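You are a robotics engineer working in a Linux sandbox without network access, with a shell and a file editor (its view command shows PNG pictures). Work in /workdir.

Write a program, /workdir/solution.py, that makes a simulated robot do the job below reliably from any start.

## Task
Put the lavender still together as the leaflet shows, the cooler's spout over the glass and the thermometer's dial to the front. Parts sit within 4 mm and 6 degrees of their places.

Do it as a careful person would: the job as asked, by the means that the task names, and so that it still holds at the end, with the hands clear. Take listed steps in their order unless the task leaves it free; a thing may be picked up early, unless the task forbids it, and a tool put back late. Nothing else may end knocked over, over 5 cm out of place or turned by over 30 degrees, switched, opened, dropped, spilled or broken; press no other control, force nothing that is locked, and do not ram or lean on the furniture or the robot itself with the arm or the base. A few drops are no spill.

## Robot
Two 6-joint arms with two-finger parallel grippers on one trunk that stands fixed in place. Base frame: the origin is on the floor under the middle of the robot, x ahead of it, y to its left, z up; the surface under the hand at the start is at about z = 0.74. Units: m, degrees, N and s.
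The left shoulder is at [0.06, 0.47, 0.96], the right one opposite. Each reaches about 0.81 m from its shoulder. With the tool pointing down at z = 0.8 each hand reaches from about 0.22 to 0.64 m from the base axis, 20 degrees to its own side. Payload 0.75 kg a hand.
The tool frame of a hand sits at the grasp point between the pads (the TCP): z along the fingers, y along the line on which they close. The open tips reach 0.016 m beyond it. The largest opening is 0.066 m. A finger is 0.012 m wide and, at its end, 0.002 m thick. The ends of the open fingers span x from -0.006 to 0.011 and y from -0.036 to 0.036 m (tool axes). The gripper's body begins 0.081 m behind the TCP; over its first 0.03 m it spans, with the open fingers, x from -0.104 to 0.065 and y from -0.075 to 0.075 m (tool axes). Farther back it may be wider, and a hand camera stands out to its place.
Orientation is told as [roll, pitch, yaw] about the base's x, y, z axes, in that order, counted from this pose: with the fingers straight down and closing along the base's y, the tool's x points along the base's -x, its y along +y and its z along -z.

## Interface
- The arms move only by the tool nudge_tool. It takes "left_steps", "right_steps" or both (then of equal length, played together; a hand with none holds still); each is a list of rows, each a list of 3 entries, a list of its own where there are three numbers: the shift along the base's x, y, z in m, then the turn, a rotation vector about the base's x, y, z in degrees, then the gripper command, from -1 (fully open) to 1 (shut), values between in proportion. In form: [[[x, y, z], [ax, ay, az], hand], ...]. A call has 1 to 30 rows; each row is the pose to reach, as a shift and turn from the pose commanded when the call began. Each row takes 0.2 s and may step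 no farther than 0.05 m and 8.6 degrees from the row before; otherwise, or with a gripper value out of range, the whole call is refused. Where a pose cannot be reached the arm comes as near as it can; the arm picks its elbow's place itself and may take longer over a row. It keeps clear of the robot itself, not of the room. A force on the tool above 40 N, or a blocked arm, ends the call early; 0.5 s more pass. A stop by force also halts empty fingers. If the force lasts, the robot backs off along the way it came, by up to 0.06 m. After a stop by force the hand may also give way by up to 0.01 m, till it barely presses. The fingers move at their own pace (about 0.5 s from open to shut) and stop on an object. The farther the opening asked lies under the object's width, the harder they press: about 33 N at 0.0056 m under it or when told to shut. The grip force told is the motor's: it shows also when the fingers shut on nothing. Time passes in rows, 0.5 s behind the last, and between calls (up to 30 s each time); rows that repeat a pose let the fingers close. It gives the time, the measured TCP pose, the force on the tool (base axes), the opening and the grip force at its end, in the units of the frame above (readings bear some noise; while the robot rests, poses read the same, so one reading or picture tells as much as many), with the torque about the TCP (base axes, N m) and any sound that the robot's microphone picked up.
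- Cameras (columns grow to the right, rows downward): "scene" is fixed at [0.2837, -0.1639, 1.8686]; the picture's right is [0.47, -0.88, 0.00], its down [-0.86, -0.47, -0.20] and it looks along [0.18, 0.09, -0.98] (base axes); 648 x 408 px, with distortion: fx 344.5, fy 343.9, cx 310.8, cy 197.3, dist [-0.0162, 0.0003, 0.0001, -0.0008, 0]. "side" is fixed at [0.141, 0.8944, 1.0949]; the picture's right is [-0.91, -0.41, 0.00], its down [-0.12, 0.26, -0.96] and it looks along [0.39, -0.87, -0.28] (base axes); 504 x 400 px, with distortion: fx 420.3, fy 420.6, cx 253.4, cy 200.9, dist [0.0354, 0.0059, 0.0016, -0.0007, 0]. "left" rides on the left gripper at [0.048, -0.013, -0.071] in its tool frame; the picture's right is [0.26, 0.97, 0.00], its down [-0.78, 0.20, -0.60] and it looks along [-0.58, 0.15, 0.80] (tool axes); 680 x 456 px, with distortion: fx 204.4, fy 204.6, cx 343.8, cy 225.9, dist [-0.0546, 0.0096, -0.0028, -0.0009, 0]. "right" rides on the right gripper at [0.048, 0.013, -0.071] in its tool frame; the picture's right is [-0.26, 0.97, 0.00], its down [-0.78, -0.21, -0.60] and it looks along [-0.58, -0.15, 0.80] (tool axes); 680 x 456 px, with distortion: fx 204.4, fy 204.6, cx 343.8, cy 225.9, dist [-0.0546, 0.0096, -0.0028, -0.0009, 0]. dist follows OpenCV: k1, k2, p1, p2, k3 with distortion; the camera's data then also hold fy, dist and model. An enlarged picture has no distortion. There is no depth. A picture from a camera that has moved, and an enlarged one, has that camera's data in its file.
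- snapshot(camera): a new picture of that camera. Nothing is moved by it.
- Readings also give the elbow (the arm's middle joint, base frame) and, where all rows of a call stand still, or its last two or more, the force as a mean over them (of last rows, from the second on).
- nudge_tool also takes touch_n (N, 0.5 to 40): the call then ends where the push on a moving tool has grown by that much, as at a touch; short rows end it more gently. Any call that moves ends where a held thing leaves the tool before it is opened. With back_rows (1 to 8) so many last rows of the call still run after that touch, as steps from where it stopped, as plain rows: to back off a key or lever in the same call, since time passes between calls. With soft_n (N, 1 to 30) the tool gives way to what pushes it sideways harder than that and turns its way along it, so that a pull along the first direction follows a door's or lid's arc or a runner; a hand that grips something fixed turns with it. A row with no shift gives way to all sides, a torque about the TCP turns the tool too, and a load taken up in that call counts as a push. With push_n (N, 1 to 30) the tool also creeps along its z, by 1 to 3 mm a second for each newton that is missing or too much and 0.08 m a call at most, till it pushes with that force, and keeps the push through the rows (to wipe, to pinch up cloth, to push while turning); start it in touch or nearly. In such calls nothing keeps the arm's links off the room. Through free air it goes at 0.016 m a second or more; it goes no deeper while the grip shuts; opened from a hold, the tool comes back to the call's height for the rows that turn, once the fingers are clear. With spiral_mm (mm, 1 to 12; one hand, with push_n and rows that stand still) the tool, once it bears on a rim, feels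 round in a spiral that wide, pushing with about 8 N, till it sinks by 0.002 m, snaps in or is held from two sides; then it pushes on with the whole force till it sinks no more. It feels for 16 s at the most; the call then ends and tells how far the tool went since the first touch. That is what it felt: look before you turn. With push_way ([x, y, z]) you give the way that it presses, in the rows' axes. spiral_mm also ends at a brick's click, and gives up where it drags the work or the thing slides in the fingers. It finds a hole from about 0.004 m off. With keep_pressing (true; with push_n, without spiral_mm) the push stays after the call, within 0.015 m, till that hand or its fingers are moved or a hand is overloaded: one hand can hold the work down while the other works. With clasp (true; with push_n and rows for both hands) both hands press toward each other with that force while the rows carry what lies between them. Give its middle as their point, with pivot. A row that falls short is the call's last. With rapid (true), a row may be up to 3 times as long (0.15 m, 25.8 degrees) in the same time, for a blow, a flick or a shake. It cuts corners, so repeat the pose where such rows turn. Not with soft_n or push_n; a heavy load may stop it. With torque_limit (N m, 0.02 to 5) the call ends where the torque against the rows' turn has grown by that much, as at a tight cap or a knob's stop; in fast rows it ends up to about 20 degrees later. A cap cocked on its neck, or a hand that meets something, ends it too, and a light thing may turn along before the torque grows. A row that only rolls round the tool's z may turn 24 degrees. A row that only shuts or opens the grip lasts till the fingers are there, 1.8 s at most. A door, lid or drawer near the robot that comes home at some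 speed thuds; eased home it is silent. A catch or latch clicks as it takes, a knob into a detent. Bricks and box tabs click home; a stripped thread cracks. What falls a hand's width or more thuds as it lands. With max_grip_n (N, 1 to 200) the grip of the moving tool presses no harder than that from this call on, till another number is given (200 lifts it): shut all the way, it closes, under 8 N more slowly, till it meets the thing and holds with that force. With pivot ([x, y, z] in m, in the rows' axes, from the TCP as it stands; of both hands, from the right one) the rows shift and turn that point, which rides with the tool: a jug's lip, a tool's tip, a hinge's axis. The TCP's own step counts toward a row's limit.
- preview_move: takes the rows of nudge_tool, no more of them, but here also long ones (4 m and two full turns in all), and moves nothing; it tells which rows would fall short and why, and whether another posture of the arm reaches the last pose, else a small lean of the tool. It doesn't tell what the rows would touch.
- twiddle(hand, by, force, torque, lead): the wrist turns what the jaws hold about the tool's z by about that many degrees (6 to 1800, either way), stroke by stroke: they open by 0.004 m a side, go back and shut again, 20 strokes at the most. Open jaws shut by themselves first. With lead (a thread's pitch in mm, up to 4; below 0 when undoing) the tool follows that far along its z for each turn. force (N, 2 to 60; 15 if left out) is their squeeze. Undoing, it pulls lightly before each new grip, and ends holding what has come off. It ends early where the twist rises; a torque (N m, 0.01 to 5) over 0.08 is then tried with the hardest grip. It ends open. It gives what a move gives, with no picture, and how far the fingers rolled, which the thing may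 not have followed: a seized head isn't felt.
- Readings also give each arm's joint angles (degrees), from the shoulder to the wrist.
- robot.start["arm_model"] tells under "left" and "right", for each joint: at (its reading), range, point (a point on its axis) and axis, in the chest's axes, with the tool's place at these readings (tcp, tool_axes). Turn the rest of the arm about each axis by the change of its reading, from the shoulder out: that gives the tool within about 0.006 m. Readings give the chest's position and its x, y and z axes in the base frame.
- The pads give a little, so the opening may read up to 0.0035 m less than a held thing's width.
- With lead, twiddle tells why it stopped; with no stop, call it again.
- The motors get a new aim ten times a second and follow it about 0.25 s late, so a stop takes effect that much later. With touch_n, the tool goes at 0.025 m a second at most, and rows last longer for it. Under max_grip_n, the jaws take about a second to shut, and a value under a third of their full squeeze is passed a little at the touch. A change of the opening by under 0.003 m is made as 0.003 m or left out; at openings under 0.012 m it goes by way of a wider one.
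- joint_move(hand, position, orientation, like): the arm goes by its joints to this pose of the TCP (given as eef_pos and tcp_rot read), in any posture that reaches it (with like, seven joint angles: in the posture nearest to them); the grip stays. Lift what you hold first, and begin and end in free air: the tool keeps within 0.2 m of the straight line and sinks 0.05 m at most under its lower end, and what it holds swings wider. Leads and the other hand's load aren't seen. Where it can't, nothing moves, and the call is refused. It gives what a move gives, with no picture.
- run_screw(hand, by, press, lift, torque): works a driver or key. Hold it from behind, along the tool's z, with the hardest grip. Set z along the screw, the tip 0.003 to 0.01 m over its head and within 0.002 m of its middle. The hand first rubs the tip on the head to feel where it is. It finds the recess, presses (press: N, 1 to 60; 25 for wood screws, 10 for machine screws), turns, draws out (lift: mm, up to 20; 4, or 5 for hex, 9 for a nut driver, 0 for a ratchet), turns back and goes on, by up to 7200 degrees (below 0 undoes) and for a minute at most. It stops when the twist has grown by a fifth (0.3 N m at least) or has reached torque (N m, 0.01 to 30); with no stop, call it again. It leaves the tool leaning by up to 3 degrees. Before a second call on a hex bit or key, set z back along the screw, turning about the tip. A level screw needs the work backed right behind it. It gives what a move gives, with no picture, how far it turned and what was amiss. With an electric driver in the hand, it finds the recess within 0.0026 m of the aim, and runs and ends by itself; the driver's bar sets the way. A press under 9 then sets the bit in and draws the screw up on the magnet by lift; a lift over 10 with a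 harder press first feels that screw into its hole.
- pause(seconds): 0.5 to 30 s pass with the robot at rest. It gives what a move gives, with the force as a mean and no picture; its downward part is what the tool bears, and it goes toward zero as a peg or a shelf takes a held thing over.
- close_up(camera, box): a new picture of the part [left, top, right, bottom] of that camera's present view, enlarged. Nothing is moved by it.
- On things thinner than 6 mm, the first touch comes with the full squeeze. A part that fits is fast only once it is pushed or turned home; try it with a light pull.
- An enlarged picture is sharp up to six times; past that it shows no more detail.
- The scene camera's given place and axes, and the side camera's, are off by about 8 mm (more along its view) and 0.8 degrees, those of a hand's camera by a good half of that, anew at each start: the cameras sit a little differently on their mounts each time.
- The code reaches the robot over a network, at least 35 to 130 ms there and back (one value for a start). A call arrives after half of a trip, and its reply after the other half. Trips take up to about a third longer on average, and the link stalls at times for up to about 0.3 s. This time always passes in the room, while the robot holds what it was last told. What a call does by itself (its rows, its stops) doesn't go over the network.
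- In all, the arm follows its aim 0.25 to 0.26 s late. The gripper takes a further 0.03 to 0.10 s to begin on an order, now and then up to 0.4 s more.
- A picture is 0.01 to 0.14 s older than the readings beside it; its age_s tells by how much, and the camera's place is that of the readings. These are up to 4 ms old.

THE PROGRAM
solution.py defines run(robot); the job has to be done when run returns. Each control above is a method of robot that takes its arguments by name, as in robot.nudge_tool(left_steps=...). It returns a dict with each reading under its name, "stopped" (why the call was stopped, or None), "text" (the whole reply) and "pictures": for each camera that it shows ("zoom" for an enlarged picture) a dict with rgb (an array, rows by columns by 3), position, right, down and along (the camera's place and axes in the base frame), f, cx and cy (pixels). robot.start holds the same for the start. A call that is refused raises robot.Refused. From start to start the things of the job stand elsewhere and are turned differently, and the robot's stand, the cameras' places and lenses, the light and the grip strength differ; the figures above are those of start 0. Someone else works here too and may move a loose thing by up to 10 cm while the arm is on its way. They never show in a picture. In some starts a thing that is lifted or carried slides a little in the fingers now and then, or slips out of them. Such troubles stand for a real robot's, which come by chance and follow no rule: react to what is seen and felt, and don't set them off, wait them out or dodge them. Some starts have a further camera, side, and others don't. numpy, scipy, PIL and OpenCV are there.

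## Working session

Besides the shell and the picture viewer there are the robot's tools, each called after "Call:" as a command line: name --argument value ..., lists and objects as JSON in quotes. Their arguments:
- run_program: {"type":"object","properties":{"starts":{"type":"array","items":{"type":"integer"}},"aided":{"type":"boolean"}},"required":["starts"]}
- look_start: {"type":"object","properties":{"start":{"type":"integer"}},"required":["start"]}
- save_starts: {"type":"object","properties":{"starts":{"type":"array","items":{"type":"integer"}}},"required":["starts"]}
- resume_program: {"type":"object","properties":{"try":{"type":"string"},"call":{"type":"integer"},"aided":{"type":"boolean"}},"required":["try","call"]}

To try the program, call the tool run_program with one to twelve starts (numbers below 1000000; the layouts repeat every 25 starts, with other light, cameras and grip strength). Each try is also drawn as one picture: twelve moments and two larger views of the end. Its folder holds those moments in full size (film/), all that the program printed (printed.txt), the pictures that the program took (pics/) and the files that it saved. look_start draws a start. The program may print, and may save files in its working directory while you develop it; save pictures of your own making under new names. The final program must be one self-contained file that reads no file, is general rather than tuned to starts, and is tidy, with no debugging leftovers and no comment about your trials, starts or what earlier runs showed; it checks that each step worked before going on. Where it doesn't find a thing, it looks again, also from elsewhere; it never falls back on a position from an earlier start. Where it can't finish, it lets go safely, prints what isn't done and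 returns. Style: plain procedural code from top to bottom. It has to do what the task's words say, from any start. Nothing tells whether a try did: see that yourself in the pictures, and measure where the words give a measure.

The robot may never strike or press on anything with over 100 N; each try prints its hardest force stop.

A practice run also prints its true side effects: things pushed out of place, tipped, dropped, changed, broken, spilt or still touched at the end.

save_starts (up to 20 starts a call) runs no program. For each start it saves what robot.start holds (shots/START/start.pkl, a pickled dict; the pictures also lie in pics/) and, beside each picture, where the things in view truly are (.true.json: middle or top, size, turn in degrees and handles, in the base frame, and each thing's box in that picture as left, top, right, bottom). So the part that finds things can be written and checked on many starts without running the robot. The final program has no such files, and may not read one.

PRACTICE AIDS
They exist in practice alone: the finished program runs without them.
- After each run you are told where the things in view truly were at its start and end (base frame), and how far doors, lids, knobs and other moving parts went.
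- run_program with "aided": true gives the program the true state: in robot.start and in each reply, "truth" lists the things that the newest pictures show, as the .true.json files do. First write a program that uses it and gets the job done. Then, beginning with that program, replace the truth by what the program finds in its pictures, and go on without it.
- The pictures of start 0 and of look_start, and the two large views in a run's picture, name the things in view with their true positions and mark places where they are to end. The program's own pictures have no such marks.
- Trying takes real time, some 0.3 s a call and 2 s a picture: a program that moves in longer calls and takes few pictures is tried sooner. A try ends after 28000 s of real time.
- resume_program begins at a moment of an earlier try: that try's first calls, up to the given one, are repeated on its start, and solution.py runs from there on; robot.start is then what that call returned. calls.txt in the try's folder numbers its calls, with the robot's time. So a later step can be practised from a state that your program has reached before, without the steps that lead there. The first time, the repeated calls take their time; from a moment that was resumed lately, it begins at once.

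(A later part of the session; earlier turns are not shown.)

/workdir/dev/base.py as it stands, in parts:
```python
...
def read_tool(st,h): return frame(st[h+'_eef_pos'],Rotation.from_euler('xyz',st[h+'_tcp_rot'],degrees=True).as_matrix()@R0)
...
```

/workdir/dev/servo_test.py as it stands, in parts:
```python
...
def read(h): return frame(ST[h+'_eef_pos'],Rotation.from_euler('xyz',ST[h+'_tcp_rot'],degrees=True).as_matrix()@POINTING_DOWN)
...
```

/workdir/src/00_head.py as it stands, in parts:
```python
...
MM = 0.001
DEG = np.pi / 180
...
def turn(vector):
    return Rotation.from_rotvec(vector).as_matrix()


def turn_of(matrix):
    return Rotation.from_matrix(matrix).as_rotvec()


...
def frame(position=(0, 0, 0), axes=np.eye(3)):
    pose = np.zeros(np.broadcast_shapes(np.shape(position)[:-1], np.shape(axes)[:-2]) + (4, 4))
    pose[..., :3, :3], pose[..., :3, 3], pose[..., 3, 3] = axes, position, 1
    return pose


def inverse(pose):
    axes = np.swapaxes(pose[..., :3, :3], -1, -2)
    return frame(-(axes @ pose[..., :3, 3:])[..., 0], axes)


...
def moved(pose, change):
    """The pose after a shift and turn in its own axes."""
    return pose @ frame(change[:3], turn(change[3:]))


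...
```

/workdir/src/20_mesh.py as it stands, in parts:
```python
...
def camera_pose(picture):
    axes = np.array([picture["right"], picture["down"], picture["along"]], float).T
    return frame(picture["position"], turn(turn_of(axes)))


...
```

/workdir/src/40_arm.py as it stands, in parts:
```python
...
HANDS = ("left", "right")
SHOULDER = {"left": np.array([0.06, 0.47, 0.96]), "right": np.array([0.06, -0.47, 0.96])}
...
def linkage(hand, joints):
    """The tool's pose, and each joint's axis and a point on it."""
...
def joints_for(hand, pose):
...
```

```bash
cd /workdir && python - <<'E'
exec(open('dev/base.py').read())
for s in (0,4):
  truth,OUT=pickle.load(open(f'runs/008_start{s}/data.pkl','rb'))
  for h in ('left','right'):
    A=[]
    for r in OUT:
        if r['cam']==h:
            m=inverse(read_tool(r['st'],h))@camera_pose(r['pics'][0][1]);A.append(np.r_[m[:3,3]*1000,turn_of(m[:3,:3])/DEG])
    A=np.array(A);print(s,h,A.mean(0),A.std(0))
    S=pickle.load(open(f'shots/{s}/start.pkl','rb'));m=inverse(read_tool(S,h))@camera_pose(S['pictures'][h]);print('   start',m[:3,3]*1000,turn_of(m[:3,:3])/DEG)
print(OUT[5]['pics'][0][1]['position'],OUT[5]['pics'][0][1]['right'],OUT[5]['st']['left_eef_pos'],OUT[5]['st']['left_tcp_rot'],OUT[5]['st']['left_width'],list(OUT[5]['st']))
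E
```

```text
0 left [ 48.25 -12.48 -70.42 -31.22 -24.01  72.46] [0.22 0.15 0.13 0.04 0.05 0.03]
   start [ 47.87 -12.6  -70.25] [-31.23 -24.03  72.48]
0 right [ 49.03  12.63 -70.65 -25.72 -33.43 100.75] [0.2  0.39 0.35 0.05 0.05 0.03]
   start [ 48.44  12.39 -70.24] [-25.77 -33.41 100.83]
4 left [ 48.57 -12.56 -70.79 -31.16 -23.95  72.49] [0.2  0.17 0.23 0.04 0.03 0.02]
   start [ 48.47 -12.61 -70.34] [-31.2  -23.96  72.47]
4 right [ 48.34  11.92 -70.29 -25.75 -33.36 100.81] [0.39 0.2  0.31 0.03 0.04 0.03]
   start [ 47.68  12.29 -69.68] [-25.77 -33.3  100.85]
[0.42 0.38 0.99] [ 0.03  1.   -0.05] [0.4847, 0.3775, 0.9321] [0.2, -11.9, -16.4] 0.0661 ['stopped', 'text', 't', 'left_eef_pos', 'left_tcp_rot', 'left_contact_force', 'left_wrist_torque', 'left_width', 'left_gripper_force', 'left_joint angles', 'left_elbow', 'right_eef_pos', 'right_tcp_rot', 'right_contact_force', 'right_wrist_torque', 'right_width', 'right_gripper_force', 'right_joint angles', 'right_elbow', 'chest position', 'chest axes', 'truth', 'arm_model', 'left_mean force', 'right_mean force', "left joints allow a turn about the tool's z of"]
```

```bash
cd /workdir && cat > dev/kinfit2.py <<'E'
exec(open('dev/base.py').read())
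from scipy.optimize import least_squares
mounts=pickle.load(open('dev/mounts.pkl','rb'))
SG=np.r_[[.004]*3,[.005,.005,.012],[.012,.012,.04,.04],[.002]*3,[.005,.005,.04]]
for s in (0,10,4):
  truth,OUT=pickle.load(open(f'runs/008_start{s}/data.pkl','rb'));T,cams,Q=pickle.load(open(f'dev/loc{s}.pkl','rb'))
  for h in HANDS:
    I=[i for i,r in enumerate(OUT) if r['cam']==h and r['tag']!='fingers' and Q[i]>.3]
    rd=np.array([read_tool(OUT[i]['st'],h) for i in I]);cp=np.array([camera_pose(OUT[i]['pics'][0][1]) for i in I]);tr=np.array([cams[i] for i in I])@inverse(mounts[s,h])
    m=inverse(rd)@cp;mm=frame(m[:,:3,3].mean(0),turn(turn_of(m[:,:3,:3]).mean(0)));rc=cp@inverse(mm)
    d=(rc[:,:3,3]-rd[:,:3,3]);A=np.concatenate([np.tile(np.eye(3),(len(I),1,1)),rd[:,:3,:3]],2).reshape(-1,6);x=np.linalg.lstsq(A,d.ravel(),rcond=None)[0]
    print(s,h,'cam-read: world',x[:3]*1000,'tool',x[3:]*1000,'res',(d.ravel()-A@x).std()*1000)
    for nm,src in (('read',rd),('cam',rc)):
        q=joints_for(h,src)
        def res(x,raw=False):
            p=moved(frame(SHOULDER[h]),x[:6])@frame(-SHOULDER[h])@linkage(h,q+np.r_[0,x[6:10],0])[0]@moved(np.eye(4),x[10:])
            e=np.c_[(p[:,:3,3]-tr[:,:3,3])/MM,turn_of(p[:,:3,:3]@inverse(tr)[:,:3,:3])/DEG]
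            return e if raw else np.r_[(e/([.35]*3+[.06]*3)).ravel(),x/SG]
        x=least_squares(res,np.zeros(16),loss='cauchy',f_scale=2,x_scale=SG).x
        print('   ',nm,np.median(abs(res(x,1)),0)*1.48,'base',x[:3]/MM,x[3:6]/DEG,'j',x[6:10]/DEG,'tool',x[10:13]/MM,x[13:]/DEG)
E
python dev/kinfit2.py
```

```text
0 left cam-read: world [ 0.2   0.11 -0.47] tool [-0.19 -0.18 -0.41] res 0.14639089068013295
    read [0.37 0.3  0.28 0.07 0.06 0.06] base [ 0.46 -0.48 -0.77] [-0.03  0.59 -0.19] j [-0.36 -0.51  0.7   0.93] tool [-0.7  -0.24 -1.61] [ 0.15 -0.09 -2.34]
    cam [0.43 0.38 0.25 0.05 0.07 0.04] base [ 0.3  -0.8   0.02] [ 0.    0.7  -0.18] j [-0.46 -0.46  0.69  0.93] tool [-0.51  0.   -1.1 ] [ 0.12 -0.14 -2.31]
0 right cam-read: world [-0.53 -0.56 -0.72] tool [-0.92  0.08 -0.2 ] res 0.1767091374669792
    read [0.4  0.31 0.29 0.04 0.07 0.05] base [-2.8   0.06 -0.59] [0.07 0.1  0.  ] j [ 0.17 -0.52 -0.09 -0.08] tool [-0.83  0.42 -1.75] [-0.    0.1  -2.13]
    cam [0.34 0.36 0.19 0.04 0.08 0.02] base [-2.23  0.58  0.47] [ 0.05  0.17 -0.  ] j [ 0.15 -0.55 -0.07 -0.03] tool [ 0.15  0.37 -1.48] [ 0.03  0.07 -2.15]
10 left cam-read: world [ 0.29 -0.21 -0.65] tool [-0.08 -0.04 -0.68] res 0.14400410067728242
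    read [0.29 0.21 0.51 0.07 0.08 0.03] base [ 5.26 -1.72 -0.95] [ 0.11  0.08 -0.39] j [ 0.05 -0.31  1.53  2.07] tool [-0.69 -0.58 -1.94] [ 0.05  0.06 -3.32]
    cam [0.25 0.32 0.49 0.07 0.09 0.03] base [ 5.04 -1.49 -0.12] [ 0.11  0.07 -0.41] j [ 0.09 -0.31  1.56  2.06] tool [-0.62 -0.5  -1.3 ] [ 0.06  0.04 -3.35]
10 right cam-read: world [-0.92  0.35 -1.17] tool [-0.94 -0.78 -0.74] res 0.17867332261963184
    read [0.46 0.33 0.29 0.03 0.06 0.07] base [ 1.    2.09 -0.23] [-0.14 -0.06  0.72] j [ 0.03  0.04 -2.31  0.33] tool [-0.66  0.59 -2.05] [ 0.1  -0.18 -1.79]
    cam [0.41 0.43 0.32 0.05 0.05 0.04] base [1.75 1.78 0.8 ] [-0.12 -0.06  0.71] j [ 0.06 -0.01 -2.3   0.35] tool [ 0.35  1.37 -1.33] [ 0.11 -0.16 -1.81]
4 left cam-read: world [-0.14  0.31 -0.52] tool [-0.53 -0.16 -0.13] res 0.145433984074924
    read [0.38 0.54 0.23 0.08 0.15 0.04] base [-3.44 -2.33 -0.47] [ 0.14 -0.07 -1.09] j [ 0.01 -0.13  3.49 -0.78] tool [-0.12 -0.52 -1.44] [ 0.05 -0.31 -1.08]
    cam [0.34 0.49 0.28 0.08 0.12 0.05] base [-3.3  -2.65 -0.26] [ 0.13 -0.06 -1.08] j [-0.01 -0.14  3.5  -0.77] tool [ 0.46 -0.51 -1.36] [ 0.04 -0.28 -1.06]
4 right cam-read: world [ 0.62 -0.67 -0.57] tool [-0.18  0.81 -0.49] res 0.1627696334565182
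    read [0.38 0.2  0.29 0.07 0.09 0.06] base [-7.06 -1.44  0.28] [ 0.14 -0.17 -0.43] j [ 0.16  0.18  1.4  -2.42] tool [-0.5   0.74 -1.9 ] [ 0.12 -0.18 -0.29]
    cam [0.4  0.16 0.37 0.08 0.08 0.04] base [-7.68 -0.57  1.02] [ 0.07 -0.13 -0.44] j [ 0.11  0.19  1.4  -2.41] tool [-0.32 -0.18 -1.48] [ 0.09 -0.21 -0.28]
```

```bash
cd /workdir && ls -la . src dev runs && wc -l src/*.py
```

```text
.:
total 60
drwxr-xr-x  9 agent agent  4096 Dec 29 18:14 .
drwxr-xr-x 22 root  root   4096 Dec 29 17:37 ..
drwxr-xr-x  2 agent agent  4096 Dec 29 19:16 dev
drwxr-xr-x  2 agent agent  4096 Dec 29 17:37 pics
drwxr-xr-x 24 agent agent  4096 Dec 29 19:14 runs
drwxr-xr-x 27 agent agent  4096 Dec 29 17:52 shots
-rw-r--r--  1 agent agent 20174 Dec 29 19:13 solution.py
drwxr-xr-x  2 agent agent  4096 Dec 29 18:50 src
drwxr-xr-x  3 agent agent  4096 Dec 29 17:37 start0
drwxr-xr-x  2 agent agent  4096 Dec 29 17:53 v

dev:
total 820
drwxr-xr-x 2 agent agent   4096 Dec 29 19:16 .
drwxr-xr-x 9 agent agent   4096 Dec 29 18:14 ..
-rw-r--r-- 1 agent agent   3027 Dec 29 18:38 ba.py
-rw-r--r-- 1 agent agent   2528 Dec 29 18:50 base.py
-rw-r--r-- 1 agent agent   3201 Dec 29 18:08 collect.py
-rw-r--r-- 1 agent agent   1121 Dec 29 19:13 collect2.py
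-rw-r--r-- 1 agent agent   3116 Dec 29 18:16 fingers.py
-rw-r--r-- 1 agent agent   1773 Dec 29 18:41 ident.py
-rw-r--r-- 1 agent agent   1972 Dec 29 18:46 ident2.py
-rw-r--r-- 1 agent agent    891 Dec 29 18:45 ident_an.py
-rw-r--r-- 1 agent agent   1302 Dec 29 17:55 kin0.py
-rw-r--r-- 1 agent agent   1871 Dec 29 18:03 kin1.py
-rw-r--r-- 1 agent agent 659083 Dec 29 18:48 kinerr.pkl
-rw-r--r-- 1 agent agent   1357 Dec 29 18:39 kinerr.py
-rw-r--r-- 1 agent agent   1567 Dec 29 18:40 kinfit.py
-rw-r--r-- 1 agent agent   1568 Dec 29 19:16 kinfit2.py
-rw-r--r-- 1 agent agent  14709 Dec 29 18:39 loc0.pkl
-rw-r--r-- 1 agent agent  14709 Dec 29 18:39 loc10.pkl
-rw-r--r-- 1 agent agent  14686 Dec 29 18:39 loc4.pkl
-rw-r--r-- 1 agent agent   2457 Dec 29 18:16 localize.py
-rw-r--r-- 1 agent agent   8433 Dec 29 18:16 mounts.pkl
-rw-r--r-- 1 agent agent   1180 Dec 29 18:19 over.py
-rw-r--r-- 1 agent agent    740 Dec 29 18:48 sagfit.py
-rw-r--r-- 1 agent agent   1828 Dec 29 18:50 servo_test.py
-rw-r--r-- 1 agent agent   1981 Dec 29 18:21 shapefit.py
-rw-r--r-- 1 agent agent   5044 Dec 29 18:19 shapes_v0.py
-rw-r--r-- 1 agent agent   5130 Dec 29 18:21 shapes_v1.py
-rw-r--r-- 1 agent agent   5463 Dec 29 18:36 shapes_v2_ba.py
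-rw-r--r-- 1 agent agent   5545 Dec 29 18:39 shapes_v3.py
-rw-r--r-- 1 agent agent    412 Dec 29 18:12 view0.py

runs:
total 96
drwxr-xr-x 24 agent agent 4096 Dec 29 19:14 .
drwxr-xr-x  9 agent agent 4096 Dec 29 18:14 ..
drwxr-xr-x  3 agent agent 4096 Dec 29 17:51 002_start1
drwxr-xr-x  4 agent agent 4096 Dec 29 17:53 004_start0
drwxr-xr-x  4 agent agent 4096 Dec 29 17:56 005_start4
drwxr-xr-x  4 agent agent 4096 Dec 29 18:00 006_start0
drwxr-xr-x  4 agent agent 4096 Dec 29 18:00 006_start10
drwxr-xr-x  4 agent agent 4096 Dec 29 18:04 007_start0
drwxr-xr-x  4 agent agent 4096 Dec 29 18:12 008_start0
drwxr-xr-x  4 agent agent 4096 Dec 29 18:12 008_start10
drwxr-xr-x  4 agent agent 4096 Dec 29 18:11 008_start4
drwxr-xr-x  4 agent agent 4096 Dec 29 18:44 009_start0
drwxr-xr-x  4 agent agent 4096 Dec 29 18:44 009_start4
drwxr-xr-x  4 agent agent 4096 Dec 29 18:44 009_start7
drwxr-xr-x  4 agent agent 4096 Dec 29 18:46 010_start0
drwxr-xr-x  4 agent agent 4096 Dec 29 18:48 011_start0
drwxr-xr-x  4 agent agent 4096 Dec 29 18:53 012_start0
drwxr-xr-x  4 agent agent 4096 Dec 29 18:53 012_start4
drwxr-xr-x  4 agent agent 4096 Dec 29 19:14 013_start0
drwxr-xr-x  4 agent agent 4096 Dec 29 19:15 013_start1
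drwxr-xr-x  4 agent agent 4096 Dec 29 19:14 013_start2
drwxr-xr-x  4 agent agent 4096 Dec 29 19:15 013_start3
drwxr-xr-x  4 agent agent 4096 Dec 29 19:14 013_start5
drwxr-xr-x  4 agent agent 4096 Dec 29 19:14 013_start6

src:
total 44
drwxr-xr-x 2 agent agent 4096 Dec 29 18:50 .
drwxr-xr-x 9 agent agent 4096 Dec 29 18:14 ..
-rw-r--r-- 1 agent agent 1975 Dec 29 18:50 00_head.py
-rw-r--r-- 1 agent agent 5545 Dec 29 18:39 10_shapes.py
-rw-r--r-- 1 agent agent 8219 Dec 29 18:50 20_mesh.py
-rw-r--r-- 1 agent agent 7316 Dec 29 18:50 30_match.py
-rw-r--r-- 1 agent agent 2666 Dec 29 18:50 40_arm.py
   69 src/00_head.py
   79 src/10_shapes.py
  156 src/20_mesh.py
  141 src/30_match.py
   53 src/40_arm.py
  498 total
```

```bash
cd /workdir && cat src/00_head.py src/10_shapes.py
```

```text
import cv2
import numpy as np
from scipy.spatial.transform import Rotation

MM = 0.001
DEG = np.pi / 180
TABLE = 0.74


# ---------------------------------------------------------------- geometry

def turn(vector):
    return Rotation.from_rotvec(vector).as_matrix()


def turn_of(matrix):
    return Rotation.from_matrix(matrix).as_rotvec()


def about(axis, angle):
    """Rotation matrices about the axis "x", "y" or "z"."""
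    k = "xyz".index(axis)
    i, j = (k + 1) % 3, (k + 2) % 3
    axes = np.zeros(np.shape(angle) + (3, 3))
    axes[..., k, k] = 1
    axes[..., i, i] = axes[..., j, j] = np.cos(angle)
    axes[..., j, i], axes[..., i, j] = np.sin(angle), -np.sin(angle)
    return axes


def frame(position=(0, 0, 0), axes=np.eye(3)):
    pose = np.zeros(np.broadcast_shapes(np.shape(position)[:-1], np.shape(axes)[:-2]) + (4, 4))
    pose[..., :3, :3], pose[..., :3, 3], pose[..., 3, 3] = axes, position, 1
    return pose


def inverse(pose):
    axes = np.swapaxes(pose[..., :3, :3], -1, -2)
    return frame(-(axes @ pose[..., :3, 3:])[..., 0], axes)


def apply(pose, points):
    origin = pose[..., None, :3, 3] if pose.ndim > 2 else pose[:3, 3]
    return np.asarray(points) @ np.swapaxes(pose[..., :3, :3], -1, -2) + origin


def unit(vectors):
    return vectors / np.maximum(np.linalg.norm(vectors, axis=-1, keepdims=True), 1e-12)


def wrap(angle, period=2 * np.pi):
    return (angle + period / 2) % period - period / 2


def yaw_of(pose):
    return np.arctan2(pose[..., 1, 0] - pose[..., 0, 1], pose[..., 0, 0] + pose[..., 1, 1])


def moved(pose, change):
    """The pose after a shift and turn in its own axes."""
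    return pose @ frame(change[:3], turn(change[3:]))


def twist_about(pose):
    """Takes a shift and turn in a frame's own axes to a shift and turn about the base origin."""
    twist = np.zeros((6, 6))
    twist[:3, :3] = twist[3:, 3:] = pose[:3, :3]
    twist[:3, 3:] = np.cross(pose[:3, 3], pose[:3, :3].T).T
    return twist

# ---------------------------------------------------------------- the parts (mm, each standing on z = 0)

PAINTS = ["copper", "brass", "wood", "oak", "black", "steel", "lavender", "glass", "blue", "white", "marble", "other"]


def hoop(inner, outer, low, high):
    return [(inner, low), (outer, low), (outer, high), (inner, high), (inner, low)]


def bead(radius, z, thick):
    return [(radius + thick * np.cos(a), z + thick * np.sin(a)) for a in np.arange(9) * np.pi / 4]


def slab(paint, x0, x1, y0, y1, height, bevel):
    rings = [[(x0 + d, y0 + d, z), (x1 - d, y0 + d, z), (x1 - d, y1 - d, z), (x0 + d, y1 - d, z)]
             for d, z in ((bevel, 0), (0, bevel), (0, height - bevel), (bevel, height))]
    return "skin", paint, rings + [[np.mean(rings[-1], 0)] * 4]


SHAPES = {
    "board": [slab("wood", -82, 82, -154.5, 154.5, 15.6, 1.2)]
    + [("round", "brass", [(r - 4.3, 19.6), (r, 21.7), (r - 2.3, 21.8), (r - 4.3, 19.6)], (x, y, 0))
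       for r, x, y in [(52, 18, 85), (30, 18, 85), (33, 18, -85), (27, -44, -85)]],
    "rest": [slab("wood", -25.6, 25.6, -194.5, 59.5, 11.7, 0.8),
             ("round", "wood", [(0, 12), (16, 12), (16, 100), (0, 100)]),
             ("round", "wood", [(0, 12), (16, 12), (16, 26), (0, 26)], (0, -170, 0)),
             ("round", "wood", [(0, 12), (11, 12), (11, 40), (0, 40)], (0, 46, 0))],
    "burner": [("round", "brass", [(0, 0), (23, 0), (24.7, 1.7), (24.8, 22), (24, 24), (8.9, 30), (8.9, 36), (0, 36)]),
               ("round", "white", [(0, 36), (3.9, 36), (3.9, 41), (2.9, 42), (0, 42)])],
    "glass": [("round", "glass", [(0, 0), (21.8, 0), (22, 49.5), (0, 49.5)]), ("round", "blue", bead(21.2, 50.7, 1.2))],
    "stove": [("round", "black", hoop(43.4, 47, 0, 9.8)), ("round", "black", hoop(43.4, 47, 40, 57.8))]
    + [("box", "black", [(43.7, -4.8, 9), (46.5, 4.8, 40.2)], angle) for angle in range(30, 360, 60)],
    "pedestal": [("round", "oak", [(0, 0), (26.5, 0), (28, 1.6), (28, 15.8), (21, 24), (21, 41.8), (28, 50), (28, 72.8),
                                   (26, 75), (0, 75)])],
    "pot": [("round", "copper", [(0, 0), (37.5, 0), (41, 2.6), (41, 5.2), (47.4, 7.3), (52.7, 16), (56, 29), (53, 46.3),
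                                 (49.6, 52.5), (41.9, 62.8), (27.8, 70), (28, 86.8), (27.9, 87.7), (27.2, 88),
                                 (26.6, 87.4), (25.7, 68), (0, 68)])]
    + [("tube", "brass", [(-14, s * 52, 46), (-12.2, s * 66, 54), (-7.4, s * 69, 55.8), (7.4, s * 69, 55.8),
                          (12.2, s * 66, 54), (14, s * 52, 46)], 2.4) for s in (-1, 1)],
    "bucket": [("round", "copper", [(0, 0), (36, 0), (36.3, 3.5), (39.8, 5.5), (43.8, 82), (44.9, 83.7), (43.4, 85),
                                    (42.6, 83.2), (38, 10), (0, 10)]),
               ("round", "brass", bead(41.3, 30, 0.9)),
               ("tube", "brass", [(-39.8, 0, 17.8), (-57.7, 0, 16.3), (-61.6, 0, 13), (-62, 0, 4)], 3.4)],
    "column": [("round", "copper", [(20, 0), (22.6, 0), (23.8, 2.1), (24.4, 6.8), (27.8, 7.6), (27.8, 47), (28.8, 49),
                                    (27.4, 50), (26.7, 49.6), (25.7, 10), (20, 10), (20, 0)]),
               ("round", "brass", bead(28, 20.2, 0.8))],
    "coil": [("round", "copper", hoop(20, 27.4, 0, 5)),
             ("tube", "copper", [(24 * np.cos(a), 24 * np.sin(a), 10.5 + 1.65 * a) for a in np.arange(78) * np.pi / 8]
              + [(7.5, -19, 67), (0, 0, 80)], 3.3),
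             ("round", "brass", [(0, 79), (4, 79), (11, 87.6), (11.1, 105), (9.5, 105), (8.2, 103), (8, 92), (0, 92)])],
    "sieve": [("round", "steel", [(0, 0), (23.5, 0), (23.5, 28), (0, 28)]),
              ("round", "lavender", [(0, 28), (22, 28), (20, 30), (0, 31)]),
              ("round", "brass", [(0, 30), (3, 30), (3, 47.5), (5.9, 47.6), (5.9, 60.5), (4.9, 61.6), (0, 61.8)])],
    "dome": [("round", "copper", [(0, 0), (22.6, 0), (23.8, 2.1), (24.4, 6.6), (27.8, 7.6), (28.6, 12.6), (38, 22),
                                  (41.8, 34), (37.3, 48.2), (25.3, 58.8), (10.8, 69), (11, 85.7), (9.6, 85.7), (9, 72),
                                  (0, 72)]),
             ("round", "brass", bead(11, 85.1, 0.8))],
    "pipe": [("round", "copper", [(0, 103), (8.9, 103), (8.9, 133.8), (0, 133.8)]),
             ("round", "brass", [(0, 100.3), (10.8, 100.3), (10.8, 103), (0, 103)]),
             ("round", "brass", [(0, 26.5), (10.8, 26.5), (10.8, 29.2), (0, 29.2)], (0, -170, 0)),
             ("tube", "copper", [(0, 0, 118.4), (0, -66, 137.2), (0, -78, 137.3), (0, -88.5, 134.2), (0, -151.7, 107.3),
                                 (0, -163, 96.4), (0, -169.7, 80.8), (0, -170, 29)], 5.9)],
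    "dial": [("disc", "brass", [(0, -6), (15.1, -6), (15.9, -5.1), (15.9, 5.1), (15.1, 6), (0, 6)], (0, 0, 60.8)),
             ("disc", "white", [(0, -6.4), (14, -6.4), (14, -6), (0, -6)], (0, 0, 60.8)),
             ("round", "brass", [(0, 40.3), (5.9, 40.3), (5.9, 45.8), (0, 45.8)])],
}

# A finger's cross sections from the hand to the tip: z, x from, x to, y from, y to (tool axes, hand shut).
FINGER = [(-75, -16.4, 20.8, 6.8, 25.1), (-58.7, -16.2, 20.9, 6.9, 25.2), (-54.4, -23.5, 27.6, 6.5, 24.9),
          (-48.3, -22.8, 29.2, 5.8, 24.3), (-44.4, -21.6, 27.7, 5.6, 24.9), (-38.9, -19.3, 21.2, 4.9, 24.3),
          (15.9, 0.4, 10.0, -0.4, 1.2)]


def finger_shape(side):
    rings = [[(x0, y0, z), (x1, y0, z), (x1, y1, z), (x0, y1, z)] for z, x0, x1, y0, y1 in FINGER]
    rings = np.array(rings + [[np.mean(rings[-1], 0)] * 4])
    return [("skin", "black", rings if side > 0 else rings[:, ::-1] * (1, -1, 1))]
```

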